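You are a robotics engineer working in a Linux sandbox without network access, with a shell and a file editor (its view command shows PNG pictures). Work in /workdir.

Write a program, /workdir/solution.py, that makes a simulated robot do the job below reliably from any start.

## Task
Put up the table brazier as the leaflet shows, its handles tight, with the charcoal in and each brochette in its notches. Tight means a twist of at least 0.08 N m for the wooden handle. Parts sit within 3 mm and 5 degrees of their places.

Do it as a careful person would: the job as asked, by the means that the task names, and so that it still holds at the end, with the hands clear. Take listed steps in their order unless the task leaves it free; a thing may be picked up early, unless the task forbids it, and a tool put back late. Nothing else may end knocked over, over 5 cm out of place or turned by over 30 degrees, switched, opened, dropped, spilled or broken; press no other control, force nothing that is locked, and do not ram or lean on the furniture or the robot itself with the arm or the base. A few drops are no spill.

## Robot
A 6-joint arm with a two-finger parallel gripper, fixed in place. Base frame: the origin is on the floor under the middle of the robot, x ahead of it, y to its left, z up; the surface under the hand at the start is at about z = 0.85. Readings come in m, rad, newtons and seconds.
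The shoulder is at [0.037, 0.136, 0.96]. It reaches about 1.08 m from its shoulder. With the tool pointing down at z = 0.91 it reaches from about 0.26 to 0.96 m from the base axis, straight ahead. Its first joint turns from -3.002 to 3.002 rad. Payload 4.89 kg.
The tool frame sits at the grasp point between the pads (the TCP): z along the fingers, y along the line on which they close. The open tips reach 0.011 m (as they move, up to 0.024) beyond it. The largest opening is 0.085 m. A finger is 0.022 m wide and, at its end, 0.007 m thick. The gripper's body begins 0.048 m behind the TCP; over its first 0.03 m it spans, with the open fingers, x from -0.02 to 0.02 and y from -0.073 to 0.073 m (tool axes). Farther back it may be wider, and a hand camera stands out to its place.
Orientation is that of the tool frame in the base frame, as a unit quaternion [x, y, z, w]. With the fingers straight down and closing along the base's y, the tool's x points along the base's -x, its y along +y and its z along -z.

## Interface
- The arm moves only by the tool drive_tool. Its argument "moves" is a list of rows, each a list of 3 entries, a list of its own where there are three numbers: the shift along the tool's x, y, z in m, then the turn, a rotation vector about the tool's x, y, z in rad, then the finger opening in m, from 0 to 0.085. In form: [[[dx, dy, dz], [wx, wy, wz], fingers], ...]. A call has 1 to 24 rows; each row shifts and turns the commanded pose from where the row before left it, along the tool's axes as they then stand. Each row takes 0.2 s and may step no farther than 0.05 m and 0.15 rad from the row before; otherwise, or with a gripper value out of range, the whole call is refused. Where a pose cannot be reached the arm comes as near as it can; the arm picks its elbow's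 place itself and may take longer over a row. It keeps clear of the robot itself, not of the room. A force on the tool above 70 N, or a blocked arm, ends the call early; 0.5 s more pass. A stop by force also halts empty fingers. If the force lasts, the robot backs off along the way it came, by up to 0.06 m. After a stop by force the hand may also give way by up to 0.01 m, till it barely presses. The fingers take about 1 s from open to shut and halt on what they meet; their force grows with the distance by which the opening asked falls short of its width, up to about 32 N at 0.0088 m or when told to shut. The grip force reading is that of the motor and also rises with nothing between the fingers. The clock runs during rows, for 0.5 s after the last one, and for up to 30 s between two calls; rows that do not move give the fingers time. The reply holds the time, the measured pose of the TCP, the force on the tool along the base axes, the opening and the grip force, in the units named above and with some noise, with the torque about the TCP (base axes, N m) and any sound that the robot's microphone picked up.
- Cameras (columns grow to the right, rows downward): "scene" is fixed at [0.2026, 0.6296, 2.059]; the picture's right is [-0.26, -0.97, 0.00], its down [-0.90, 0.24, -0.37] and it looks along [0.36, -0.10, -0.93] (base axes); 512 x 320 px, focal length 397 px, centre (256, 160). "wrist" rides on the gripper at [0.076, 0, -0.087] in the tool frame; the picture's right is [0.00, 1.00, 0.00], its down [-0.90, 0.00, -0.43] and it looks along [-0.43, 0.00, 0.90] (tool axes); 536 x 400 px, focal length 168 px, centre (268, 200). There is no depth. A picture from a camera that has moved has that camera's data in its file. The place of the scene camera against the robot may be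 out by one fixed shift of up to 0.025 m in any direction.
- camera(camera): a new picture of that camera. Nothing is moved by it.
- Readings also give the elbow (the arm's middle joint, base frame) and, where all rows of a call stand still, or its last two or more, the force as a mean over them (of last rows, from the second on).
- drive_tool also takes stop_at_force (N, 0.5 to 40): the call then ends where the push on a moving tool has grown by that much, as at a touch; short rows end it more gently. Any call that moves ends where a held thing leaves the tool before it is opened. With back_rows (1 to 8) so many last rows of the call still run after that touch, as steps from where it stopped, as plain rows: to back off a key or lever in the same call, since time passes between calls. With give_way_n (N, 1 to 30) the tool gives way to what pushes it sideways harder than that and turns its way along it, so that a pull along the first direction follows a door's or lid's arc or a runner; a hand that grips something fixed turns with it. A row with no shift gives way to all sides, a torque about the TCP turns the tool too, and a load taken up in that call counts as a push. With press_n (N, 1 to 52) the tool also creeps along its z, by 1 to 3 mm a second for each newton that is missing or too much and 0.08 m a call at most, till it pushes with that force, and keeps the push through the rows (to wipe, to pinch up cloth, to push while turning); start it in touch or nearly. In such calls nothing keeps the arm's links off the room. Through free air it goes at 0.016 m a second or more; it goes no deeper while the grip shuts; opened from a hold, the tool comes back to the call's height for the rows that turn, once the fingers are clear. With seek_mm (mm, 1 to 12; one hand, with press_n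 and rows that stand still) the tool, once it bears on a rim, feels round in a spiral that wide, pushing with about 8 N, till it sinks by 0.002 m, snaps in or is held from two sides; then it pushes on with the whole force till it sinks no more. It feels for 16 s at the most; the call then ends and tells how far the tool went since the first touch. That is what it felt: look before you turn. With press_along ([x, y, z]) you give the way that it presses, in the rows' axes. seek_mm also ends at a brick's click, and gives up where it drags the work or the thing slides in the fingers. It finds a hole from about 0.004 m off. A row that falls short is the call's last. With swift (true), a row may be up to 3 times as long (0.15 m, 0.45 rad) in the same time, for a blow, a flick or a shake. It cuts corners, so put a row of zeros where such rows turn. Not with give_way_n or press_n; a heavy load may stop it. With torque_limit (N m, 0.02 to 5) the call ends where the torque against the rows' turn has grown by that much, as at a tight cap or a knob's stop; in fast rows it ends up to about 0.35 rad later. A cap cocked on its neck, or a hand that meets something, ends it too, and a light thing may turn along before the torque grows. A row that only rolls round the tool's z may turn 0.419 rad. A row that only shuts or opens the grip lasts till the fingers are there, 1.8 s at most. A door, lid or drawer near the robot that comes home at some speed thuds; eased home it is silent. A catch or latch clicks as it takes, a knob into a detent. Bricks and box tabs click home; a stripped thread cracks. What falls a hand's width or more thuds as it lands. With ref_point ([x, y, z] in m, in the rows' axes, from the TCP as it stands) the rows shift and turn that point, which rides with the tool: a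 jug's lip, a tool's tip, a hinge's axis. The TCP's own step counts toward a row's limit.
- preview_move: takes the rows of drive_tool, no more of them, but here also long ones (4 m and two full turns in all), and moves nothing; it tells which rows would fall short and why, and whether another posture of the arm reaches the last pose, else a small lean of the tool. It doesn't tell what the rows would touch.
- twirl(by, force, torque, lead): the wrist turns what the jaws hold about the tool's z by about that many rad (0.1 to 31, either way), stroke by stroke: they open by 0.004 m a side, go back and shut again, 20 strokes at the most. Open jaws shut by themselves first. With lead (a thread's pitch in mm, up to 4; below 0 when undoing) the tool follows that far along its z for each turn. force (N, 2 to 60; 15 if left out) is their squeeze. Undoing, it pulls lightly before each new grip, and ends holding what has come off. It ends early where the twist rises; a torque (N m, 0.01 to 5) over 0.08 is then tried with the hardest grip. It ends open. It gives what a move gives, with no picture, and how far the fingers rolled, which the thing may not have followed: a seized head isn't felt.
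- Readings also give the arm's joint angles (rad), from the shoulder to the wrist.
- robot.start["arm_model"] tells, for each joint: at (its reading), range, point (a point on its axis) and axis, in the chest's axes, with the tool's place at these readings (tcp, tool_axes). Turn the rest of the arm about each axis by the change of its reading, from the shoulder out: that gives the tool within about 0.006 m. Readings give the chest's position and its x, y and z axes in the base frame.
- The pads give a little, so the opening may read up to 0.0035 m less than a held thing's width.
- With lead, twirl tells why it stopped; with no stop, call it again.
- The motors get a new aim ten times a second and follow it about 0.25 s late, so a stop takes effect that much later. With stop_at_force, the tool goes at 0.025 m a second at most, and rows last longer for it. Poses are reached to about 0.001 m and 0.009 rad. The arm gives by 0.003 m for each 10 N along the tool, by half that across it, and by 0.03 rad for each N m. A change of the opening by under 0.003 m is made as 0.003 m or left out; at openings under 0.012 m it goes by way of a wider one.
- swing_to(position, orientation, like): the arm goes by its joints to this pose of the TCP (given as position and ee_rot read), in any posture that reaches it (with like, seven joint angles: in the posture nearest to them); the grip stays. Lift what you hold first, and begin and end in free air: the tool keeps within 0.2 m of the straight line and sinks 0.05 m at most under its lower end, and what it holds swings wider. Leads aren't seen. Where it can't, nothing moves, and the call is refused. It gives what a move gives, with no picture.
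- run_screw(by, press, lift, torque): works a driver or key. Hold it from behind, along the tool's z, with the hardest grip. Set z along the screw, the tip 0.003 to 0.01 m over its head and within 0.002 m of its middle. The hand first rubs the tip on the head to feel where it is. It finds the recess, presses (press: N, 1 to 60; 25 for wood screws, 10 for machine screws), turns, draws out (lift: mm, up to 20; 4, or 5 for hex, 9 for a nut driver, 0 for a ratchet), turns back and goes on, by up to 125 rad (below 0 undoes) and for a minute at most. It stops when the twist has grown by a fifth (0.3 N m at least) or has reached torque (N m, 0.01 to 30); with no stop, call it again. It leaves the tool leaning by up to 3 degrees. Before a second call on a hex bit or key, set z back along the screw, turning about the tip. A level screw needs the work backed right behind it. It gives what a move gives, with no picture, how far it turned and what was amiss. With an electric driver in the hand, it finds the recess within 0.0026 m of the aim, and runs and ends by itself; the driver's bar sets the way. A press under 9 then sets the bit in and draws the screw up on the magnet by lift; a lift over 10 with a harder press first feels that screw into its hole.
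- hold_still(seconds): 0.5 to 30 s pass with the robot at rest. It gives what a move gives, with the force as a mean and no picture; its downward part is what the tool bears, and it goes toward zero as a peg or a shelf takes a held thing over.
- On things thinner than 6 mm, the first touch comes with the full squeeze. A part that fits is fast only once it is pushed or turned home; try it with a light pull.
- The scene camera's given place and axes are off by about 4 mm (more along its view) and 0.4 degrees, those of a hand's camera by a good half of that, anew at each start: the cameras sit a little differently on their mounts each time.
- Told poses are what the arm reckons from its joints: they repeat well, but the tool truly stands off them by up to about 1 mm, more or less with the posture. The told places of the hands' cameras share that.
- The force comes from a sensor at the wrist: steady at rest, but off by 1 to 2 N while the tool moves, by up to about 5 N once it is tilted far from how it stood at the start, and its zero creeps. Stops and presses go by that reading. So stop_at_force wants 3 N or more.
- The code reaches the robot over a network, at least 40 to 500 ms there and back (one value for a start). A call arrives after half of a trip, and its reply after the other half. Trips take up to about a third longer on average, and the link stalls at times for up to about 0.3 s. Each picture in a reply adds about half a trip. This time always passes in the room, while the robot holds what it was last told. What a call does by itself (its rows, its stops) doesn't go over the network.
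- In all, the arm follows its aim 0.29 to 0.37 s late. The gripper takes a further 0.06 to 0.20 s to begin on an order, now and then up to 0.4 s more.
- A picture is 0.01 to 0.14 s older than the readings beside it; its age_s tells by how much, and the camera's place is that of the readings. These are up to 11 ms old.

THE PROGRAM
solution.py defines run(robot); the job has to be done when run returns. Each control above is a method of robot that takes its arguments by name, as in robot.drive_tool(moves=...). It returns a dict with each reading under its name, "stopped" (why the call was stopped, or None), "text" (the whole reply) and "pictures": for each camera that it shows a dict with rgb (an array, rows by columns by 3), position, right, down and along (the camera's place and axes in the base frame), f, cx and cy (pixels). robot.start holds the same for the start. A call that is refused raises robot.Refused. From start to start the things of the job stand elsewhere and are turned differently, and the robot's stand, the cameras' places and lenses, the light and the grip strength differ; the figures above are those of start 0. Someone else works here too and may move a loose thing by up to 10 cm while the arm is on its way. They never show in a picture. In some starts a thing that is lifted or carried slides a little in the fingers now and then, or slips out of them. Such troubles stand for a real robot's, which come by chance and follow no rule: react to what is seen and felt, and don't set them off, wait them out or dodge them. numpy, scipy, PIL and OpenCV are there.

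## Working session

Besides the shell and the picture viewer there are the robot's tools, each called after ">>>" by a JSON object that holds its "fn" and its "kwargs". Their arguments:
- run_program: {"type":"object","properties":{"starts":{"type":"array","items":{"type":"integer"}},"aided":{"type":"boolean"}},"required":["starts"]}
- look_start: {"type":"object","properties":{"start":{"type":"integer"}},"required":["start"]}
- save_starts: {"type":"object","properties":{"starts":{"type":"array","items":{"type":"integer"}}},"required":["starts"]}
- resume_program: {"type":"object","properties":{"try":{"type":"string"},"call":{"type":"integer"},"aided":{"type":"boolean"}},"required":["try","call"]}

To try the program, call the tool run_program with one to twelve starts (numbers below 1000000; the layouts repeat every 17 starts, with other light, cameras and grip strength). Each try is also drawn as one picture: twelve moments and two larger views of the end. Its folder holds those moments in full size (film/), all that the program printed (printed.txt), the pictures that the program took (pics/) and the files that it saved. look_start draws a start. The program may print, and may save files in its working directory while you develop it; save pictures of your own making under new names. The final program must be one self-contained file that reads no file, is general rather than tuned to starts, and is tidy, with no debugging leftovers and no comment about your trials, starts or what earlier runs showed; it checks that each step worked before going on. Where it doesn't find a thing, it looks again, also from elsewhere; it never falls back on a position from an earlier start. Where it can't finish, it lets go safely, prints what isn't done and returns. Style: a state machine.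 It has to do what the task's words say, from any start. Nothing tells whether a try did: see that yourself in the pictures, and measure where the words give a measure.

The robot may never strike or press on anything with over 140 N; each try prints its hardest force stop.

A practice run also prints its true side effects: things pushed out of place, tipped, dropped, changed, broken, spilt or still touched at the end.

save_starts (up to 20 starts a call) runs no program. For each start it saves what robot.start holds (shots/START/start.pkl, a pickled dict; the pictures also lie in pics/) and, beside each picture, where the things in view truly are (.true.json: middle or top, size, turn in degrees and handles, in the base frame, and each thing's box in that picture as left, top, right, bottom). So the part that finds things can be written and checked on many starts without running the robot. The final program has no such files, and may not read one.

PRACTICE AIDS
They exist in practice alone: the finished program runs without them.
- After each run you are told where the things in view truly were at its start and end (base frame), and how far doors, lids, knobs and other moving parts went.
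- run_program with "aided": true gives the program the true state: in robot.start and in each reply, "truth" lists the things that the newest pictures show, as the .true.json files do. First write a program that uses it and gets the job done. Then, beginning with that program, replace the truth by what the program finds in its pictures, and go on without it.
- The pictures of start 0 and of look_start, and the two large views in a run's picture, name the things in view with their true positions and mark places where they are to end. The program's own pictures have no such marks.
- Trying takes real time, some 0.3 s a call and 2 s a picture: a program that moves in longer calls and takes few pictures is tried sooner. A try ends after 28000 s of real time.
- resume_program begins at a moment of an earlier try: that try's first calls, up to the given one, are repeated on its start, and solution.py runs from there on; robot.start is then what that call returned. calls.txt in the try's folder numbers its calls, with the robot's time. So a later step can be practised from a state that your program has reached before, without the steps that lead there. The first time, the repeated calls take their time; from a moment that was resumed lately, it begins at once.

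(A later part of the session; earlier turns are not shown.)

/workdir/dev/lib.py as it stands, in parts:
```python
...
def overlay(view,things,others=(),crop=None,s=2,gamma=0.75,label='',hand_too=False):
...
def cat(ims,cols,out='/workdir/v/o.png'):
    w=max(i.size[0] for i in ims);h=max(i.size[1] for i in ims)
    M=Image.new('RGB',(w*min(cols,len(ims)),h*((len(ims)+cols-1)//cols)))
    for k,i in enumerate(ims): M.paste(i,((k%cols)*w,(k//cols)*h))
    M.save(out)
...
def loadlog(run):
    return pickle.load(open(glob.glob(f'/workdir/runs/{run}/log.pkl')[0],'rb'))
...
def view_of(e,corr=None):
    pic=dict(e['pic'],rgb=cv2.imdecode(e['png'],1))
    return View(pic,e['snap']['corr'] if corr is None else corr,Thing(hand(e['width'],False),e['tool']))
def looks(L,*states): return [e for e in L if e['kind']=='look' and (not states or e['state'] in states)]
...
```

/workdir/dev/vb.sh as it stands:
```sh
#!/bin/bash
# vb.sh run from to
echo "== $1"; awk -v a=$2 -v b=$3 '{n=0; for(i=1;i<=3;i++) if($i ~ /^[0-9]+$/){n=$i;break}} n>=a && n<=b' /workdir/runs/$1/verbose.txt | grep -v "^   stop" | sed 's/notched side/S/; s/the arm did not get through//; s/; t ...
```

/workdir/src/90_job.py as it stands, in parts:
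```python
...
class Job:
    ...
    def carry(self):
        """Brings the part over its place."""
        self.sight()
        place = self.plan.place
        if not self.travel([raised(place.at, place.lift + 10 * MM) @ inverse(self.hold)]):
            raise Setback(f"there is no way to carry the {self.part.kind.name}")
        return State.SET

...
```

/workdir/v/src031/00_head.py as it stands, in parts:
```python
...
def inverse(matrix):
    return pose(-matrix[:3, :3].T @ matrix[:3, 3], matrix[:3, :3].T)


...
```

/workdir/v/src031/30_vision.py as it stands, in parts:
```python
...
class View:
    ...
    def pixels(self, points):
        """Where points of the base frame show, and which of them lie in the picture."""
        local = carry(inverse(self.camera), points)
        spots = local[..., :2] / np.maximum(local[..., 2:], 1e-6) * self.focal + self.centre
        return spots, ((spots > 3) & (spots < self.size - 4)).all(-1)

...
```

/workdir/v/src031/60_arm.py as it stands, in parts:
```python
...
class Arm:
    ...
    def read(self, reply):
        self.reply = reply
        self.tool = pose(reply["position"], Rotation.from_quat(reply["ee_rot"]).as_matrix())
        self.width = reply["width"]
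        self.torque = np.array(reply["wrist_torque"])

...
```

View /workdir/v/o.png

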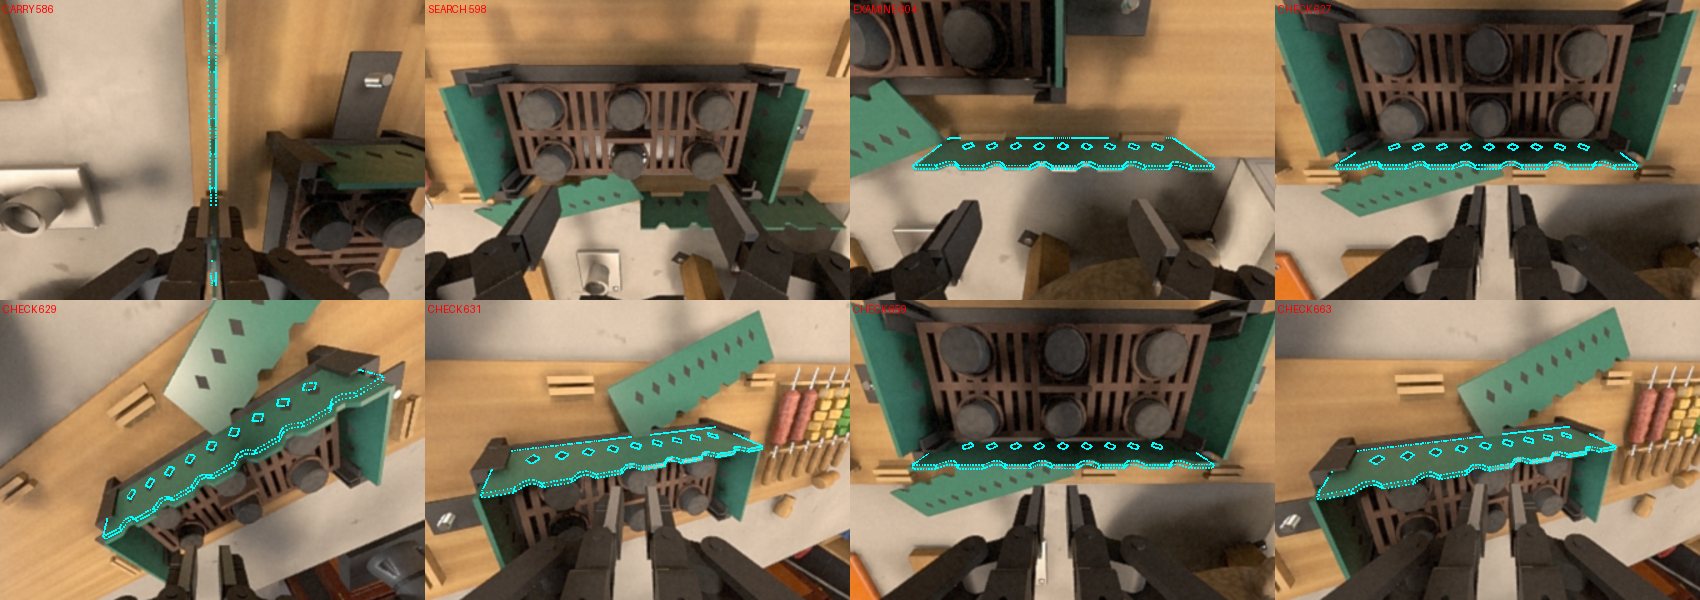

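```bash
cd /workdir && cat src/20_models.py; python3 - <<'EOF'
exec(open('/workdir/dev/lib.py').read())
np.set_printoptions(precision=1)
L=loadlog('031_start56')
for c in (574,586,598,631,663,1161):
    e=min(looks(L),key=lambda e:abs(e['call']-c)); B=inverse(e['snap']['board'])
    print(e['call'])
    for x in e['truth']:
        p=carry(B,x['centre'])*1e3
        if abs(p[1])<180 and abs(p[0])<130: print('   ',x['name'],p,{k:v for k,v in x.items() if k in('tilt','turn','turned','yaw')})
EOF
```

```text
# ---------------------------------------------------------------- the hand

WIDE_OPEN = 0.085
PAD_HALF_WIDTH = 11 * MM
CAMERA_MOUNT = pose((0.076, 0, -0.088), [(0, -0.9022, -0.4313), (1, 0, 0), (0, -0.4313, 0.9022)])


def fingertip(opening):
    """How far the tips reach beyond the TCP; the fingers swing on links as they open."""
    link = 57.15 * MM
    return 24.3 * MM - link + math.sqrt(link ** 2 - (opening / 2 - 5.5 * MM) ** 2)


@functools.cache
def hand_shape(millimetres, whole):
    y, tip = millimetres / 2, fingertip(millimetres * MM) / MM
    finger = [box((-11, 11), (y, y + 7.5), (tip - 37.5, tip)),
              hull(box((-11, 11), (y + 2, y + 9), (tip - 17,)), box((-14, 14), (y + 1, y + 18), (tip - 36, tip - 48))),
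              hull(box((-20, 20), (y + 1, y + 14), (tip - 39, tip - 50)), box((-20, 20), (7, 19), (-72, -84))),
              hull(box((-14.5, 14.5), (y + 1, y + 22), (tip - 40,)), box((-14.5, 14.5), (y + 31,), (tip - 48, tip - 54)),
                   box((-14.5, 14.5), (8, 72), (-64, -80)))]
    solids = mirrored(finger, xs=(1,)) + [box((-22, 22), (-40, 40), (-85, -48))]
    if whole:
        back = hull(box((-11, 11), (y + 1, y + 11.5), (tip - 6,)), box((-11, 11), (y + 1, y + 12.8), (tip - 8, tip - 37.5)))
        solids += mirrored([back], xs=(1,))
        solids += [lathe([(42, -82), (42, -200)], sides=12), box((-62, -30), (-22, 22), (-122, -84)),
                   box((62, 102), (-15, 15), (-122, -80))]
    return Shape(solids)


def hand(opening, whole=True):
    """The gripper at this opening: whole, or only as much of it as its own camera sees."""
    return hand_shape(round(float(np.clip(opening, 0, WIDE_OPEN)) / MM), whole)


# ---------------------------------------------------------------- the board and what stands round it

TABLE_HEIGHT = 0.85
BOARD_THICKNESS = 12 * MM
BOARD = Shape([box((-120, 120), (-469, 469), (-12, 0))])
FITTINGS = Shape([box((x - 2, x + 2), (-460, -238), (0, 23)) for x in (-5, 96)]
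                 + mirrored([box((118, 119.5), (-469, 469), (-12, -0.6))], ys=(1,))
                 + mirrored([box((-92, -44), (200, 216), (0, 11)), box((93, 108), (167, 215), (0, 11)),
                             box((93, 108), (25, 73), (0, 11))], xs=(1,)))
LEAFLET = hull(box((122, 450), (314, 756), (-12,)), box((269, 450), (314, 756), (256,)))
MILL = [lathe([(150, -12), (150, 230)], (330, 200)), box((142, 200), (175, 220), (-12, 103))]
PRESSES = [box((220, 450), (-900, 0), (-12, 12)), box((238, 450), (-85, 0), (-12, 200)),
           box((255, 450), (-900, 0), (-12, 450))]
CLUTTER = Shape([LEAFLET, *MILL, *PRESSES, box((255, 450), (0, 320), (-12, 380)), box((-60, 255), (-900, -488), (-12, 70)),
                 box((-120, 255), (-900, -650), (-12, 260)), box((-450, 200), (730, 900), (-12, 100))])


# ---------------------------------------------------------------- the brazier's parts

FRAME_HEIGHT = 30 * MM
POST = [box((46.2, 55.8), (111.1, 120.4), (0, 42)), box((44.7, 55.8), (109.3, 120.4), (-30, -3)),
        box((54.5, 55.8), (101.1, 111.1), (0, 42)), box((44.5, 46.3), (101.1, 111.1), (0, 42)),
        box((36, 46.2), (119.5, 120.4), (0, 42)), box((36, 46.2), (109.5, 111.6), (0, 42))]
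STUD = [box((-16, 16), (120.4, 175.5), (-3, 0)), lathe([(3.2, 0), (3.2, 14)], (0, 160), 12)]
FRAME = Shape([box((-55.8, 55.8), (-120.4, 120.4), (-3, 0))] + mirrored(POST) + mirrored(STUD, xs=(1,)))

PAN = Shape([box((-105, 105), (-42.5, 42.5), (0, 3))]
            + mirrored([box((-105, 105), (39.5, 42.5), (3, 16))], xs=(1,))
            + mirrored([box((102, 105), (-39.5, 39.5), (3, 16))], ys=(1,)))

RINGS = [(x, y) for y in (-23.5, 23.5) for x in (-68, 0, 68)]
GRATE = Shape([box((-105, 105), (-42.5, 42.5), (0, 4)), box((-20, 20), (-2, 2), (4, 22))]
              + [lathe([(18.5, 4), (18.5, 8.5)], centre) for centre in RINGS],
              [(lathe([(15.5, 8.5)], centre, 32), EZ) for centre in RINGS])

BRIQUETTE = Shape([lathe([(12.6, -10.5), (14, -8.7), (14, 8.7), (12.6, 10.5)])])

HANDLE = Shape([lathe([(11, -26), (11, -10)]), lathe([(11, -10), (15, -2), (15, 17.3), (12.5, 20)])],
               [(lathe([(4.5, -26)], sides=12), -EZ)])

SKEWER = [lathe([(4.4, -113.3), (6.1, -108), (6.1, -65), (4.2, -60.3)], sides=16),
          lathe([(2, -60.3), (2, -42)], sides=8), lathe([(1.4, 42), (1.4, 63), (0.6, 68)], sides=8)]
SAUSAGE = Shape(SKEWER + [lathe([(3.5, -42), (10.2, -34.5), (10.2, 34.5), (3.5, 42)], sides=12)])
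CUBES = Shape(SKEWER + [lathe([(8, -42.3), (10.5, -39.5), (10.5, 39.5), (8, 42.3)], sides=12)])

NOTCHES = (-85, -51, -17, 17, 51, 85)


def diamonds(count, pitch):
    corners = np.array([(-5, 1.5, 22), (0, 1.5, 30), (5, 1.5, 22), (0, 1.5, 14)])
    return [((corners * (1, side, 1) + ((k - (count - 1) / 2) * pitch, 0, 0)) * MM, side * EY)
            for k in range(count) for side in (1, -1)]


def teeth():
    def flanks(half_gap):
        return zip([-109.5] + [x + half_gap for x in NOTCHES], [x - half_gap for x in NOTCHES] + [109.5])

    return [hull(box(foot, (-1.5, 1.5), (53.5,)), box(top, (-1.5, 1.5), (60,)))
            for foot, top in zip(flanks(2.7), flanks(8))]


END_PLATE = Shape([box((-44.5, 44.5), (-1.5, 1.5), (0, 60))], diamonds(3, 20))
SIDE = Shape([box((-109.5, 109.5), (-1.5, 1.5), (0, 53.5))] + teeth(), diamonds(9, 21))


class Thing:
    """A shape at a pose in the base frame."""

    def __init__(self, shape, at):
        self.shape = shape
        self.pose = at

    @property
    def middle(self):
        return carry(self.pose, self.shape.middle)

    @property
    def points(self):
        return carry(self.pose, self.shape.skin)

    def hides(self, eye, points, margin):
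        back = inverse(self.pose)
        return self.shape.hides(carry(back, eye), carry(back, points), margin)
574
    brazier frame [-0.  -0.5 35.7] {'yaw': -90.0, 'tilt': 0}
    ash pan [ 1.   0.5 37.7] {'yaw': 90.0, 'tilt': 0}
    fire grate [-0.  -0.5 56.7] {'yaw': 90.0, 'tilt': 0}
    charcoal briquette [23.  67.5 59.8] {'yaw': 12.0, 'tilt': 0}
    charcoal briquette [24.   0.5 59.7] {'yaw': -117.0, 'tilt': 0}
    charcoal briquette [-24.   -1.5  59.7] {'yaw': 83.0, 'tilt': 0}
    charcoal briquette [-24.1 -69.5  59.7] {'yaw': -33.0, 'tilt': 0}
    charcoal briquette [-22.   67.5  59.7] {'yaw': 52.0, 'tilt': 0}
    charcoal briquette [ 23.9 -68.5  59.7] {'yaw': -7.0, 'tilt': 0}
    end plate [  0.  115.5  59.8] {'yaw': 0.0, 'tilt': 0}
    notched side [101.  119.5  29.8] {'yaw': -90.0, 'tilt': 2}
    end plate [  -0.1 -116.5   59.7] {'yaw': 0.0, 'tilt': 0}
    notched side [ 100.9 -120.5   29.7] {'yaw': -90.0, 'tilt': 2}
586
    brazier frame [-0.  -0.5 35.7] {'yaw': -90.0, 'tilt': 0}
    ash pan [ 1.   0.5 37.7] {'yaw': 90.0, 'tilt': 0}
    fire grate [-0.  -0.5 56.7] {'yaw': 90.0, 'tilt': 0}
    charcoal briquette [23.  67.5 59.8] {'yaw': 12.0, 'tilt': 0}
    charcoal briquette [24.   0.5 59.7] {'yaw': -117.0, 'tilt': 0}
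    charcoal briquette [-24.   -1.5  59.7] {'yaw': 83.0, 'tilt': 0}
    charcoal briquette [-24.1 -69.5  59.7] {'yaw': -33.0, 'tilt': 0}
    charcoal briquette [-22.   67.5  59.7] {'yaw': 52.0, 'tilt': 0}
    charcoal briquette [ 23.9 -68.5  59.7] {'yaw': -7.0, 'tilt': 0}
    end plate [  0.  115.5  59.8] {'yaw': 0.0, 'tilt': 0}
    notched side [101.  119.5  29.8] {'yaw': -90.0, 'tilt': 2}
    end plate [  -0.1 -116.5   59.7] {'yaw': 0.0, 'tilt': 0}
    notched side [ 100.9 -120.6   49.7] {'yaw': -90.0, 'tilt': 2}
598
    brazier frame [-0.  -0.5 35.7] {'yaw': -90.0, 'tilt': 0}
    ash pan [ 1.   0.5 37.7] {'yaw': 90.0, 'tilt': 0}
    fire grate [-1.  -0.5 56.7] {'yaw': 90.0, 'tilt': 0}
    charcoal briquette [23.  67.5 59.8] {'yaw': 12.0, 'tilt': 0}
    charcoal briquette [22.  -0.5 59.7] {'yaw': -119.0, 'tilt': 0}
    charcoal briquette [-24.   -1.5  59.7] {'yaw': 83.0, 'tilt': 0}
    charcoal briquette [-24.1 -69.5  59.7] {'yaw': -33.0, 'tilt': 0}
    charcoal briquette [-23.   67.5  59.7] {'yaw': 52.0, 'tilt': 0}
    charcoal briquette [ 23.9 -68.5  59.7] {'yaw': -7.0, 'tilt': 0}
    end plate [  0.  115.5  59.8] {'yaw': 0.0, 'tilt': 0}
    notched side [102.  119.5  29.8] {'yaw': -90.0, 'tilt': 4}
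    end plate [  -1.1 -115.5   59.7] {'yaw': 0.0, 'tilt': 0}
    notched side [110.9 -97.5  11.7] {'yaw': -68.0, 'tilt': 73}
631
    brazier frame [-0.  -0.5 35.7] {'yaw': -90.0, 'tilt': 0}
    ash pan [ 1.   0.5 37.7] {'yaw': 90.0, 'tilt': 0}
    fire grate [-1.  -0.5 56.7] {'yaw': 90.0, 'tilt': 0}
    charcoal briquette [23.  67.5 59.8] {'yaw': 12.0, 'tilt': 0}
    charcoal briquette [22.  -0.5 59.7] {'yaw': -119.0, 'tilt': 0}
    charcoal briquette [-24.   -1.5  59.7] {'yaw': 83.0, 'tilt': 0}
    charcoal briquette [-24.1 -69.5  59.7] {'yaw': -33.0, 'tilt': 0}
    charcoal briquette [-23.   67.5  59.7] {'yaw': 52.0, 'tilt': 0}
    charcoal briquette [ 23.9 -68.5  59.7] {'yaw': -7.0, 'tilt': 0}
    end plate [  0.  115.5  59.8] {'yaw': 0.0, 'tilt': 0}
    notched side [49.   0.5 64.7] {'yaw': -90.0, 'tilt': 3}
    end plate [  -1.1 -115.5   59.7] {'yaw': 0.0, 'tilt': 0}
    notched side [110.9 -97.5  11.7] {'yaw': -68.0, 'tilt': 73}
663
    brazier frame [-0.  -0.5 35.7] {'yaw': -90.0, 'tilt': 0}
    ash pan [ 1.   0.5 37.7] {'yaw': 90.0, 'tilt': 0}
    fire grate [-1.  -0.5 56.7] {'yaw': 90.0, 'tilt': 0}
    charcoal briquette [23.  67.5 59.8] {'yaw': 12.0, 'tilt': 0}
    charcoal briquette [22.  -0.5 59.7] {'yaw': -119.0, 'tilt': 0}
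    charcoal briquette [-24.   -1.5  59.7] {'yaw': 83.0, 'tilt': 0}
    charcoal briquette [-24.1 -69.5  59.7] {'yaw': -33.0, 'tilt': 0}
    charcoal briquette [-23.   67.5  59.7] {'yaw': 52.0, 'tilt': 0}
    charcoal briquette [ 23.9 -68.5  59.7] {'yaw': -7.0, 'tilt': 0}
    end plate [  0.  115.5  59.8] {'yaw': 0.0, 'tilt': 0}
    notched side [49.   0.5 64.7] {'yaw': -90.0, 'tilt': 3}
    end plate [  -1.1 -115.5   59.7] {'yaw': 0.0, 'tilt': 0}
    notched side [111.9 -97.5  11.7] {'yaw': -68.0, 'tilt': 73}
1161
    brazier frame [-0.  -0.5 35.7] {'yaw': -90.0, 'tilt': 0}
    ash pan [ 1.   0.5 37.7] {'yaw': 89.0, 'tilt': 0}
    fire grate [-1.  -0.5 56.7] {'yaw': 90.0, 'tilt': 0}
    charcoal briquette [23.  67.5 59.8] {'yaw': 12.0, 'tilt': 0}
    charcoal briquette [22.  -0.5 59.7] {'yaw': -119.0, 'tilt': 0}
    charcoal briquette [-24.   -1.5  59.7] {'yaw': 83.0, 'tilt': 0}
    charcoal briquette [-24.1 -69.5  59.7] {'yaw': -33.0, 'tilt': 0}
    charcoal briquette [-23.   67.5  59.7] {'yaw': 52.0, 'tilt': 0}
    charcoal briquette [ 23.9 -68.5  59.7] {'yaw': -7.0, 'tilt': 0}
    end plate [  0.  115.5  59.8] {'yaw': 0.0, 'tilt': 0}
    notched side [49.  -0.5 64.7] {'yaw': -90.0, 'tilt': 3}
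    end plate [  -2.1 -115.5   59.7] {'yaw': 0.0, 'tilt': 0}
    notched side [111.9 -97.5  11.7] {'yaw': -68.0, 'tilt': 73}
```

```bash
cd /workdir && for r in runs/031_* runs/028_* runs/026_*; do echo -n "$(basename $r): "; awk '/step 1[01] S|step 1[01] notched/{sub(/notched side/,"S"); match($0,/\[[^]]*\]/); p=substr($0,RSTART,RLENGTH); split($0,a," "); s=a[3]; on=1} /step 12/{on=0} on&&/lower/{printf "%s %s h%s; ", s,p,$4}' $r/verbose.txt | sed 's/  */ /g' | cut -c1-170; echo; done | grep -v '^$'
```

```text
031_start52: 10 [ 59.1 -40.5 29.5] h0.3; 11 [100.8 120.1 30.6] h0.5; 
031_start53: 10 [101.4 120.1 30.4] h0.3; 11 [ 101.1 -120.1 30.7] h0.6; 
031_start55: 
031_start56: 10 [101.9 120. 30.2] h5.2; 10 [49.1 0.9 65.5] h5.5; 10 [49.1 1.3 65.6] h5.4; 10 [50.8 -0.1 65.9] h6.1; 10 [48.9 0.1 65.4] h5.8; 10 [50.6 0.2 65.5] h5.7; 10 [49.1 1. 65.4]
031_start57: 10 [ 101.3 -118.6 30.2] h0.1; 11 [100.2 118.9 30.6] h0.7; 
031_start59: 10 [100.8 120.2 30.5] h0.7; 11 [ 101.3 -120. 30.5] h1.1; 
031_start60: 10 [ 100.9 -119.5 29.9] h0.2; 11 [-0.2 63. 84.3] h0.7; 11 [-108.5 360.2 1.6] h0.5; 
031_start62: 10 [ 101.2 -119.8 30.2] h0.5; 11 [101. 120.5 30.4] h1.6; 
031_start63: 10 [ 101.1 -120. 30. ] h0.2; 11 [101.6 120.4 30.3] h0.3; 
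031_start64: 10 [ 101.4 -119.9 30.1] h5.4; 11 [101.3 120.3 30.8] h0.9; 
031_start65: 10 [ 100.9 -120.2 30.5] h0.5; 11 [101. 120.2 31.3] h1.3; 
031_start67: 10 [ 98.1 117.5 30.3] h1.2; 11 [ 101.3 -119.7 29.8] h-0.2; 
028_start34: 10 [ 101.1 -120. 30.1] h-0.1; 11 [101.1 120.2 30.5] h0.3; 
028_start35: 10 [101.1 120.1 30.6] h0.7; 11 [ 101.1 -120.1 30.2] h0.1; 
028_start37: 10 [ 101.2 -119.8 30.3] h0.3; 11 [101.6 120.1 30.5] h0.6; 
028_start39: 10 [100.7 120.3 30.2] h0.5; 11 [ 101. -119.7 30.2] h0.3; 
028_start40: 10 [ 101. -119.8 30.3] h0.5; 11 [101.1 120.4 30.3] h0.3; 
028_start41: 10 [101.3 120.1 30.3] h0.5; 11 [ 101.3 -120.1 30.6] h0.7; 
028_start43: 
028_start44: 10 [ 101.3 -119.7 30.7] h0.8; 11 [101.5 120.2 30.6] h0.8; 
028_start46: 10 [ 101.1 -119.9 30.4] h3.4; 11 [101.4 119.9 30.4] h0.9; 
028_start48: 10 [ 100.9 -119.8 30.6] h0.4; 11 [101.3 120.2 30.3] h0.6; 
028_start49: 10 [100.8 120. 30.3] h0.6; 11 [ 100.7 -120.1 30.3] h38.6; 11 [ 100.7 -120.1 30.3] h38.4; 11 [ 100.7 -120.1 30.3] h38.0; 11 [ 100.7 -120.1 30.3] h1.4; 
028_start50: 10 [ 101. -119.7 30.2] h0.2; 11 [101.3 120.3 30.4] h0.4; 
026_start17: 10 [ 101. -120.3 30.8] h1.1; 11 [101.1 120.1 30.2] h0.5; 
026_start18: 10 [100.7 119.9 30.6] h0.6; 11 [ 100.9 -120. 30.1] h-0.9; 
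026_start19: 10 [102.2 120.9 30.4] h20.4; 10 [102.2 120.9 30.4] h5.2; 11 [-160.5 -44.6 -3.6] h1.0; 11 [-206.4 -73.6 -10.4] h0.9; 11 [-107.7 39.8 1.7] h1.4; 
026_start20: 10 [101.4 120.1 30.5] h-0.2; 11 [ 101. -120. 30.4] h0.6; 
026_start21: 10 [101.7 120.1 30.5] h1.0; 11 [ 103.4 -106.9 13.2] h0.2; 11 [-127.9 -9.7 -1. ] h-4.1; 11 [-102.9 -0.1 1.7] h-1.1; 
026_start23: 
026_start24: 10 [101.8 119.9 30. ] h0.1; 11 [165.4 -70.3 -10.4] h1.0; 11 [-116.3 61.5 1.6] h0.7; 11 [-107.5 359.7 1.4] h0.6; 11 [-108.1 -39.5 1.6] h-1.1; 
026_start25: 10 [ 101.8 -119.1 30. ] h0.0; 11 [100.8 120.4 30.6] h36.0; 11 [100.8 120.4 30.6] h30.6; 11 [100.8 120.4 30.6] h28.7; 11 [100.8 120.4 30.6] h1.4; 11 [-282.7 118.9 -10.5] h
026_start27: 10 [ 101. -119.9 30.5] h0.5; 11 [ 78.7 119.4 31.3] h0.2; 
026_start28: 10 [ 101. -119.8 30.4] h0.7; 11 [-89.7 68.1 39.9] h0.8; 11 [-108. 360.1 1.6] h0.1; 
026_start30: 10 [101.2 120. 30.7] h1.4; 11 [ 101. -119.8 30.1] h0.3; 
026_start32: 10 [100.9 120.2 30.8] h0.7; 11 [ 99.5 -121.3 30. ] h0.0; 
```

```bash
cd /workdir && python3 - <<'EOF'
exec(open('/workdir/dev/lib.py').read())
np.set_printoptions(precision=1)
L=loadlog('031_start56'); ims=[]
for e in looks(L,'CHECK','EXAMINE','SURVEY','SEARCH','SET'):
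    if e['call']<590: continue
    v=view_of(e); F=e['snap']['frame']; eye=carry(inverse(F),v.eye)*1e3
    print(e['call'],e['state'][:3],eye.round(),end=' | ')
EOF
```

```text
596 SEA [ -67. -153.  196.] | 598 SEA [-67.   8. 196.] | 600 SEA [ 72.   7. 196.] | 602 SEA [  73. -153.  197.] | 604 EXA [ 35. 115. 169.] | 606 EXA [169.  78. 165.] | 619 SET [ 48. -91. 222.] | 627 CHE [-17.   8. 197.] | 629 CHE [135.  -7. 188.] | 631 CHE [115.  66. 192.] | 633 CHE [109. -69. 187.] | 635 EXA [116.   7. 203.] | 637 EXA [-30. -16. 196.] | 647 SET [ 49. -41. 233.] | 659 CHE [-17.  -7. 197.] | 661 CHE [135. -21. 188.] | 663 CHE [115.  53. 192.] | 666 CHE [ -25. -109.  160.] | 669 SUR [-170. -418.  234.] | 671 SUR [-171. -208.  235.] | 673 SUR [-170.    2.  235.] | 675 SUR [-170.  222.  236.] | 677 SUR [-189.  366.  214.] | 679 SUR [-102.  367.  175.] | 681 SUR [-19. 222. 233.] | 683 SUR [  1.   2. 236.] | 685 SUR [   2. -208.  236.] | 687 SUR [   1. -418.  236.] | 689 EXA [123.  -7. 199.] | 691 EXA [-36. -17. 194.] | 700 SET [ 48. -41. 233.] | 710 CHE [-17.  -4. 197.] | 712 CHE [135. -21. 188.] | 714 CHE [ -23. -110.  160.] | 716 CHE [122.  36. 195.] | 719 EXA [-16.  -6. 203.] | 721 EXA [156. -13. 179.] | 731 SET [ 49. -41. 234.] | 741 CHE [-16.  -5. 198.] | 743 CHE [136. -21. 188.] | 745 CHE [117.  52. 192.] | 748 CHE [ -25. -110.  161.] | 750 EXA [116.  -8. 202.] | 752 EXA [-37. -18. 194.] | 761 SET [ 49. -41. 234.] | 771 CHE [-17.  -5. 197.] | 773 CHE [136. -21. 187.] | 775 CHE [ -23. -110.  161.] | 777 CHE [122.  37. 195.] | 780 SUR [-234. -529.  196.] | 782 SUR [-221. -317.  196.] | 784 SUR [-222. -117.  197.] | 786 SUR [-221.   83.  196.] | 788 SUR [-222.  282.  197.] | 790 SUR [-304.  502.  191.] | 792 SUR [-108.  445.  183.] | 794 SUR [-51. 283. 196.] | 796 SUR [-51.  83. 196.]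 | 798 SUR [ -51. -117.  196.] | 800 SUR [ -51. -318.  197.] | 802 SUR [ -52. -435.  188.] | 804 SUR [ 128. -435.  188.] | 806 SUR [ 129. -318.  196.] | 808 SUR [ 129. -117.  196.] | 810 SUR [129.  83. 196.] | 812 SUR [ 46. 282. 191.] | 814 SUR [ 29. 404. 151.] | 816 EXA [-25.  -8. 199.] | 818 EXA [125. -10. 199.] | 827 SET [ 49. -42. 234.] | 837 CHE [-17.  -5. 196.] | 839 CHE [135. -22. 187.] | 841 CHE [120.  37. 194.] | 843 CHE [109. -82. 186.] | 845 EXA [116.  -6. 202.] | 847 EXA [-29. -30. 196.] | 859 SET [ 50. -41. 233.] | 870 CHE [-17.  -5. 197.] | 872 CHE [135. -21. 188.] | 874 CHE [122.  38. 195.] | 876 CHE [ -24. -109.  160.] | 879 EXA [-29. -30. 195.] | 882 EXA [156. -11. 179.] | 892 SET [ 49. -41. 234.] | 902 CHE [-17.  -5. 197.] | 904 CHE [136. -21. 188.] | 906 CHE [ -23. -111.  161.] | 908 CHE [122.  35. 195.] | 912 SUR [-219. -495.  174.] | 914 SUR [-219. -314.  174.] | 916 SUR [-219. -135.  174.] | 918 SUR [-220.   46.  173.] | 920 SUR [-219.  225.  175.] | 922 SUR [-242.  445.  178.] | 924 SUR [-17. 444. 179.] | 926 SUR [-17. 264. 178.] | 928 SUR [-39. 130. 236.] | 931 SUR [ -38. -135.  174.] | 933 SUR [ -18. -275.  178.] | 935 SUR [ -39. -410.  237.] | 937 SUR [ 131. -410.  237.] | 939 SUR [ 131. -314.  173.] | 941 SUR [ 131. -134.  173.] | 944 SUR [132. 130. 235.] | 947 SUR [ 63. 241. 228.] | 949 SUR [ 39. 388. 146.] | 952 EXA [-22.  -5. 200.] | 954 EXA [128.  -6. 199.] | 965 SET [ 49. -42. 233.] | 974 CHE [-16.  -5. 198.] | 976 CHE [136. -21. 188.] | 978 CHE [116.  53. 191.] | 981 CHE [ -25. -110.  161.] | 983 EXA [116.  -8. 203.] | 985 EXA [-37. -17. 194.] | 995 SET [ 48. -41. 233.] | 1005 CHE [-16.  -6. 198.] | 1007 CHE [136. -21. 187.] | 1009 CHE [122.  36. 195.] | 1011 CHE [ -23. -111.  161.] | 1014 EXA [-28. -32. 196.] | 1017 EXA [157. -12. 179.]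 | 1028 SET [ 49. -41. 234.] | 1039 CHE [-16.  -5. 197.] | 1041 CHE [135. -22. 188.] | 1043 CHE [ -24. -110.  160.] | 1046 CHE [121.  37. 195.] | 1050 SUR [-170. -418.  235.] | 1052 SUR [-170. -208.  235.] | 1054 SUR [-169.    2.  236.] | 1056 SUR [-169.  222.  236.] | 1058 SUR [-190.  366.  213.] | 1060 SUR [-101.  367.  175.] | 1062 SUR [-20. 222. 233.] | 1064 SUR [ -0.   1. 235.] | 1066 SUR [   1. -208.  235.] | 1068 SUR [   1. -418.  235.] | 1070 EXA [-25.  -7. 199.] | 1072 EXA [125.  -9. 199.] | 1081 SET [ 49. -41. 233.] | 1091 CHE [-17.  -5. 197.] | 1093 CHE [135. -20. 188.] | 1095 CHE [ -26. -110.  160.] | 1097 CHE [120.  37. 195.] | 1099 EXA [116.  -6. 203.] | 1101 EXA [-30. -30. 196.] | 1112 SET [ 48. -41. 233.] | 1124 CHE [-16.  -6. 197.] | 1126 CHE [136. -22. 187.] | 1128 CHE [ -23. -110.  160.] | 1130 CHE [122.  37. 195.] | 1132 EXA [-27. -31. 196.] | 1134 EXA [136. -21. 193.] | 1143 SET [ 50. -41. 234.] | 1155 CHE [-16.  -6. 197.] | 1157 CHE [157. -13. 173.] | 1159 CHE [109. -84. 187.] | 1161 CHE [119.  37. 196.] | 
```

```bash
cd /workdir && for r in 031_start64 028_start46 026_start19; do grep -A9 "step 10 notched" runs/$r/verbose.txt | cut -c1-150 | head -14; echo; done; grep "stop" runs/031_start56/verbose.txt | awk '$2>615 && $2<720' | cut -c1-120; cat runs/*/verbose.txt | awk '/ step [0-9]+ /{s=$3} /lower/&&s>=8&&s<=11{h=substr($4,1); if($4=="h")h=$4; print s,$4}' | awk '$2>2.5 && $2<9' | sort | uniq -c | sort -k2,2n -k3,3n | awk '{printf "%s:%s(%s) ",$2,$3,$1}'
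```

```text
430 step 10 notched side [ 101.4 -119.9   30.1] tilt 2 merit 0.67 plan 2.3 lean 2 final 1 err [0.4 0.1 0.1] t2 t 1696
   held 438 [-0.   0.1  0. ] [ 0. -0.] sup 0.87 w 2.8 f 19 err [0.4 0.4 0.3] t2
   held 442 [-0.   0.2  0. ] [-0. -0.] sup 0.80 w 2.8 f 19 err [-0.4  0.7  0.5] t0
   stop 448 stopped in row 8: the force on the tool chang [-1.8 -1.4 -1.7]
   lower 448 h 5.4 drift [ 0.3  0.  -0.2] off [-0.1  0.4]
   check 455 [-0.3 -0.2  0.3] 0.1   true [-0.5  0.   0. ] 0
459 step 11 notched side [101.3 120.3  30.8] tilt 1 merit 0.64 plan 4.0 lean 20 final 1 err [0.4 0.3 0.8] t2 t 1805
   held 469 [-0.  -0.2 -0. ] [ 0. -0.] sup 0.82 w 2.8 f 19 err [-0.3  0.2  1.2] t2
   held 473 [-0.1 -0.1 -0. ] [-0. -0.] sup 0.55 w 2.8 f 19 err [0.1 0.5 1. ] t0
   stop 478 stopped in row 16: the force on the tool chan [-1.9  0.1  0.1]

368 step 10 notched side [ 101.1 -119.9   30.4] tilt 2 merit 0.70 plan 2.1 lean 2 final 1  t 1736
   held 375 [-0.1  0.1  0. ] [0. 0.] sup 0.91 w 2.7 f 37 
   held 379 [-0.1  0.2 -0. ] [-0. -0.] sup 0.90 w 2.7 f 38 
   stop 382 stopped in row 15: the force on the tool chan [-0.2 -0.3 -0.2]
   stop 383 stopped in row 15: the force on the tool chan [-0.2 -0.2  0.5]
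   lower 383 h 3.4 drift [ 0.3  0.1 -0.2] off [-0.1  0.3]
   check 390 [-1.8  0.4  0.1] 0.2   true None None
394 step 11 notched side [101.4 119.9  30.4] tilt 2 merit 0.66 plan 2.7 lean 1 final 1  t 1815
   held 401 [-0.1 -0.3 -0. ] [-0.  0.] sup 0.86 w 2.7 f 38 
   held 405 [-0.  -0.1 -0. ] [-0.  0.] sup 0.59 w 2.7 f 38 

447 step 10 notched side [ 101.3 -119.6   30.1] tilt 2 merit 0.63 plan 2.0 lean 2 final 1 err [ 1.   0.1 -0.7] t2 t 3007
   held 455 [0.  0.6 0. ] [0. 0.] sup 0.83 w 2.9 f 28 err [ 0.5 -0.3 -1.1] t3
!! 459 CARRY DROP at [ 51 -77 149]
474 step 10 notched side [102.2 120.9  30.4] tilt 4 merit 0.61 plan 3.5 lean 20 final 1 err [ 1.3  0.6 -0.4] t5 t 3501
   held 481 [-0.   0.5  0. ] [-0.  0.] sup 0.78 w 2.9 f 28 err [ 0.7  1.  -0.6] t4
   held 484 [ 0. -0.  0.] [-0.  0.] sup 0.53 w 2.9 f 29 err [ 0.2  0.7 -0.6] t0
   stop 487 stopped in row 5: the force on the tool chang [-2.  -1.7 -1. ]
   stop 489 stopped in row 6: the force on the tool chang [-2.8 -1.9 -0.8]
   lower 489 h 20.4 drift [ 1.7  0.2 -0.3] off [-0.8 -0.3]
   held 491 [-0.   0.4  0. ] [-0.  0.] sup 0.56 w 2.9 f 29 err [0.8 1.3 0.4] t0
   stop 497 stopped in row 9: the force on the tool chang [-2.9 -0.8 -1.7]
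   lower 497 h 5.2 drift [ 1.6  0.4 -0.3] off [-0.4  0.4]
   check 503 [-1.  -0.4 -0.4] 0.2   true [-0.5 -1.   0. ] 0

   stop 623 stopped in row 11: the force on the tool chan [0.2 0.7 1.2]
   stop 655 stopped in row 11: the force on the tool chan [-1.7 -0.1  1.4]
   stop 706 stopped in row 10: the force on the tool chan [-0.9  0.5  1.5]
8:3.7(1) 8:4.2(1) 8:4.9(1) 8:5.2(1) 9:3.4(1) 9:4.7(1) 9:5.4(1) 10:3.4(1) 10:4.8(1) 10:5.2(3) 10:5.4(3) 10:5.5(2) 10:5.6(1) 10:5.7(2) 10:5.8(3) 10:6.0(1) 10:6.1(1) 10:6.8(1) 10:7.8(1) 11:4.7(1) 11:5.9(1) 11:7.5(1) 
```

```bash
cd /workdir && python3 - <<'EOF'
exec(open('/workdir/dev/lib.py').read())
np.set_printoptions(precision=1)
ims=[]
L=loadlog('031_start56')
for c in (629,721,882,1157):
    e=min(looks(L),key=lambda e:abs(e['call']-c)); v=view_of(e); F=e['snap']['frame']
    u,w=v.pixels(carry(F,(.05,0,.01)))[0]; u=int(np.clip(u,130,406)); w=int(np.clip(w,100,300))
    ims.append(overlay(v,[],[],crop=(u-130,w-100,u+130,w+100),s=3,gamma=.55,label=str(e['call'])))
cat(ims,2)
EOF
```

```text
(no output)
```

View /workdir/v/o.png

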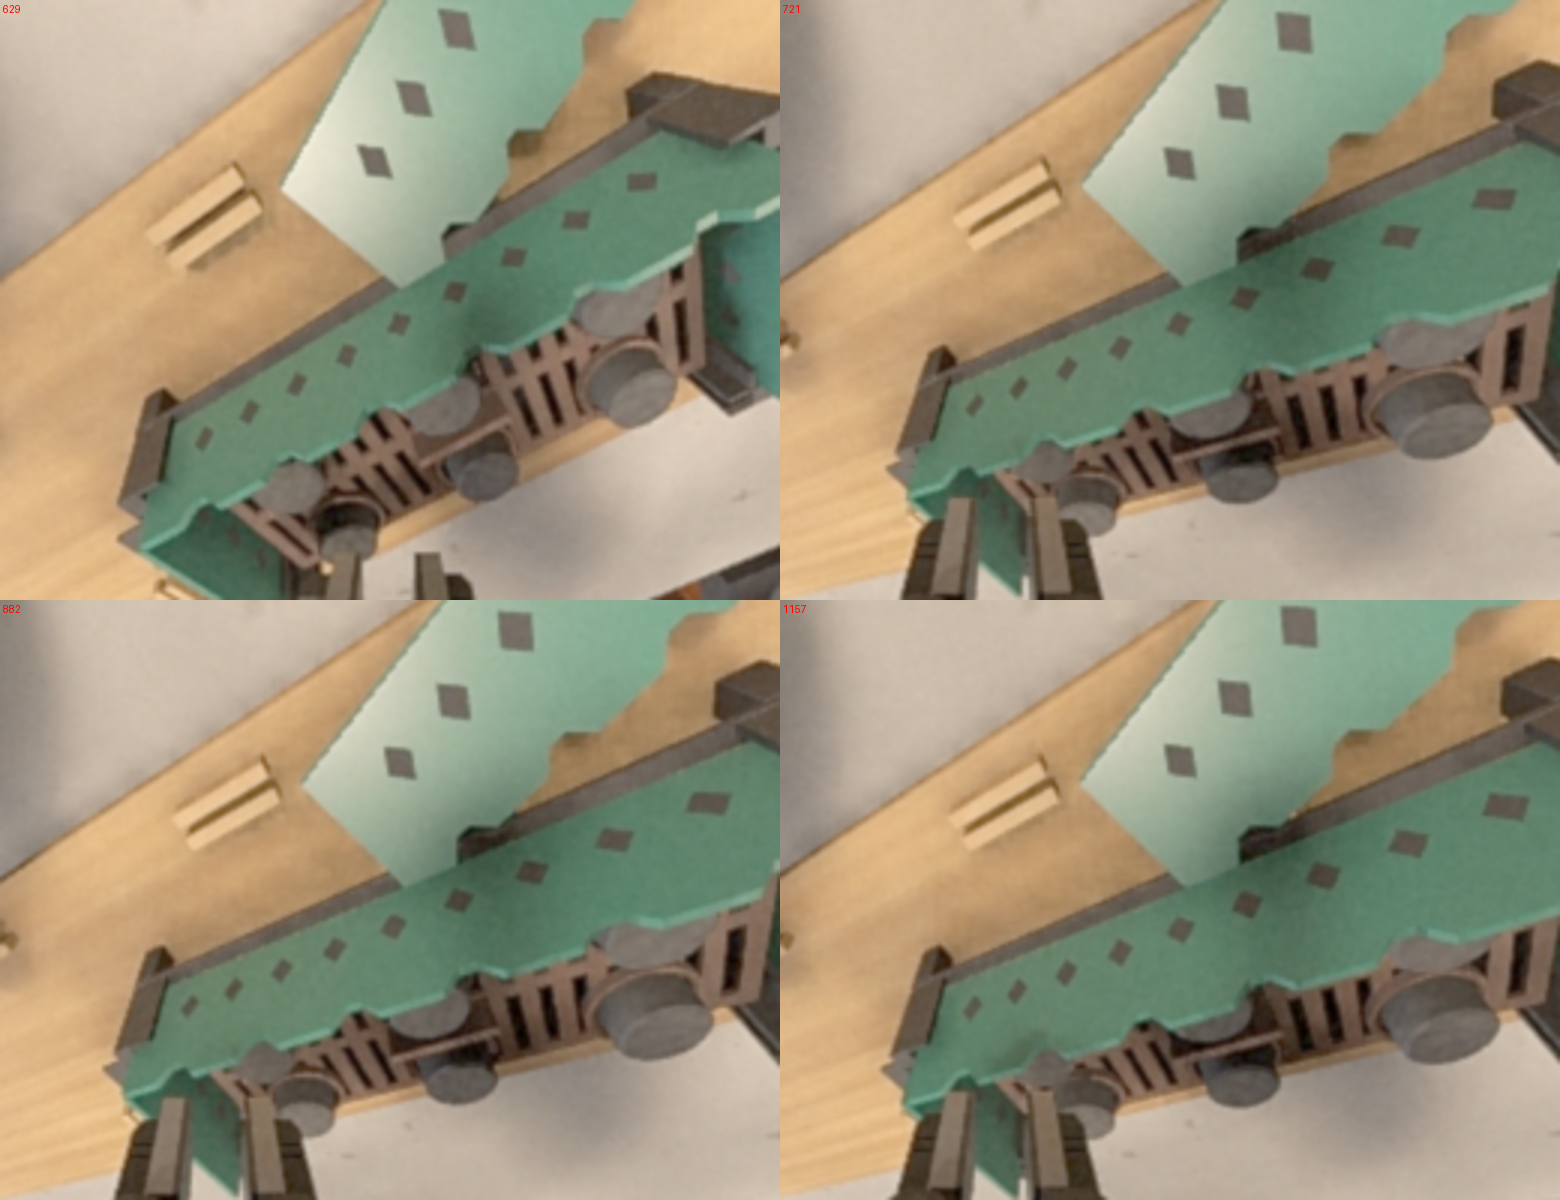

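```bash
cd /workdir && dev/vb.sh 031_start56 385 448; cat dev/t51.py; cat src/50_room.py
```

```text
== 031_start56
   held 388 [ 0.  -0.3 -0. ] [0. 0.] sup 0.74 w 2.7 f 28 err [-0.1  0.4  0.8] t2
!! 393 CARRY DROP at [ -24 -131  118]
survey 443 [] [692.  315.5 892.3] t 1998
448 step 9 end plate [164.  551.8 108.3] tilt 57 merit 0.43 NO PLAN  t 2031
!! 448 DRAG there is no way to take the end plate
exec(open('/workdir/dev/t45.py').read().split("if __name__")[0])
run,call=sys.argv[1],int(sys.argv[2]); L=loadlog(run)
e,E,nx=next(x for x in episodes(L,'SEARCH') if x[0]['call']==call); d=e['snap']; st=site_of(d); lost=st.parts.pop(d['part']); B=inverse(st.board.pose); kind=lost.kind
vs=[view_of(x) for x in E]; around=pose((*lost.middle[:2],st.board.pose[2,3]),st.board.pose[:3,:3]); print('lost at',carry(B,lost.middle)*1e3)
_scan=scan; ALL=[]
def scan(*a):
    t=time.time(); r=_scan(*a); print('scan %.0fs'%(time.time()-t),len(r)); 
    for s,at in r[:7]: print('  %.2f'%s,carry(B@at,kind.shape.middle)*1e3,(B@at)[:3,2]*100)
    return r
_ref=st.refine
def ref(kind,starts,views,others,room):
    m,at=_ref(kind,starts,views,others,room); ALL.append((m,at)); print('    fit %.2f'%m,carry(B@at,kind.shape.middle)*1e3,(B@at)[:3,2]*100,len(views)); return m,at
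st.refine=ref
st.find(kind,vs,grid(around,(-.17,.17),(-.17,.17),4*MM))
m,at=max(ALL,key=lambda x:x[0]); T=Thing(kind.shape,at); ims=[]
for v in vs:
    u,w=v.pixels(T.middle)[0]; u=int(np.clip(u,150,386)); w=int(np.clip(w,110,290)); ims.append(overlay(v,[T],crop=(u-150,w-110,u+150,w+110),s=1.3))
cat(ims,4,f'/workdir/v/{sys.argv[3]}.png')


# ---------------------------------------------------------------- free space

class Room:
    """A height map of the table and the things on it, in the board's axes."""

    CELL = 1.5 * MM
    CORNER = np.array([-0.55, -0.9])
    CELLS = (667, 1200)
    GROWTH = (1, 1, 2, 4, 6)
    WIDEST = sum(GROWTH) * CELL

    def __init__(self, board, things):
        self.origin = board.pose
        self.back = inverse(board.pose)
        self.heights = np.full(self.CELLS, -BOARD_THICKNESS, np.float32)
        for thing in (board, *things):
            for solid in thing.shape.solids:
                self.add(carry(self.back @ thing.pose, solid))

    def add(self, solid):
        low, high = self.cell(solid.min(0)), self.cell(solid.max(0)) + 1
        xs, ys = (self.CORNER[k] + np.arange(low[k], high[k], dtype=np.float32) * self.CELL for k in (0, 1))
        top, bottom = np.full((len(xs), len(ys)), solid[:, 2].max()), solid[:, 2].min()
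        for a, b, c, d in np.unique(ConvexHull(solid).equations.round(6), axis=0):
            level = (0.4 * self.CELL * math.hypot(a, b) - a * xs[:, None] - b * ys - d) / math.copysign(max(abs(c), 1e-6), c)
            top, bottom = (np.minimum(top, level), bottom) if math.copysign(1, c) > 0 else (top, np.maximum(bottom, level))
        patch = self.heights[low[0]:high[0], low[1]:high[1]]
        patch[:] = np.where(top >= bottom - 1e-5, np.maximum(patch, top), patch)

    def cell(self, local):
        return np.clip(np.rint((local[..., :2] - self.CORNER) / self.CELL), 0, np.subtract(self.CELLS, 1)).astype(int)

    def grown(self):
        maps = [self.heights]
        for cells in self.GROWTH:
            maps.append(cv2.dilate(maps[-1], cv2.getStructuringElement(cv2.MORPH_ELLIPSE, (2 * cells + 1,) * 2)))
        return np.stack(maps, -1)

    def above(self, points):
        """How high each point stands over what lies under it."""
        local = carry(self.back, points)
        cell = self.cell(local)
        return local[..., 2] - self.heights[cell[..., 0], cell[..., 1]]

    def cover(self, points):
        """The share of the points that lie low down and well under something broad."""
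        low = carry(self.back, points)[:, 2] < FRAME_HEIGHT - 6 * MM
        return (low & (self.above(points + 4 * MM * AROUND).max(0) < -14 * MM)).mean()

    def ground(self, points):
        """The points dropped onto what is broad enough to bear a part; none on tall things."""
        local = carry(self.back, points)
        heights = cv2.morphologyEx(self.heights, cv2.MORPH_OPEN, np.ones((23, 23)))[tuple(self.cell(local).T)]
        return carry(self.origin, np.c_[local[:, :2], heights][heights < 0.06])

    def clearance(self, points):
        """The least distance of the points from anything in the map, up to WIDEST; below zero, inside."""
        local = carry(self.back, points)
        cell = self.cell(local)
        gaps = local[..., 2:] - self.grown[cell[..., 0], cell[..., 1]]
        return np.minimum(gaps, np.cumsum((0,) + self.GROWTH) * self.CELL).max(-1).min(-1)

    def in_sight(self, eye, points):
        shares = np.geomspace(0.03, 1, 40)[:, None, None]
        return (self.above(points + shares * (eye - points)) > -1 * MM).all(0)

    def settle(self, shape, at):
        """The pose in which the shape comes to rest here, tipping over an edge if it must."""
        middle = carry(at, shape.middle)
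        points = carry(at, shape.skin) - middle
        tilt = np.eye(3)
        for step in (12, 6, 3, 1.5):
            tilts = np.array(leans((step, 2 * step), 8))[:, :3, :3] @ tilt
            needs = -self.above(points @ tilts.transpose(0, 2, 1) + middle).min(1)
            best = np.argmin(needs + 0.2 * MM * (np.arange(len(tilts)) > 0))
            tilt = tilts[best]
        return pose(middle + needs[best] * EZ, tilt) @ pose(-middle) @ at
```

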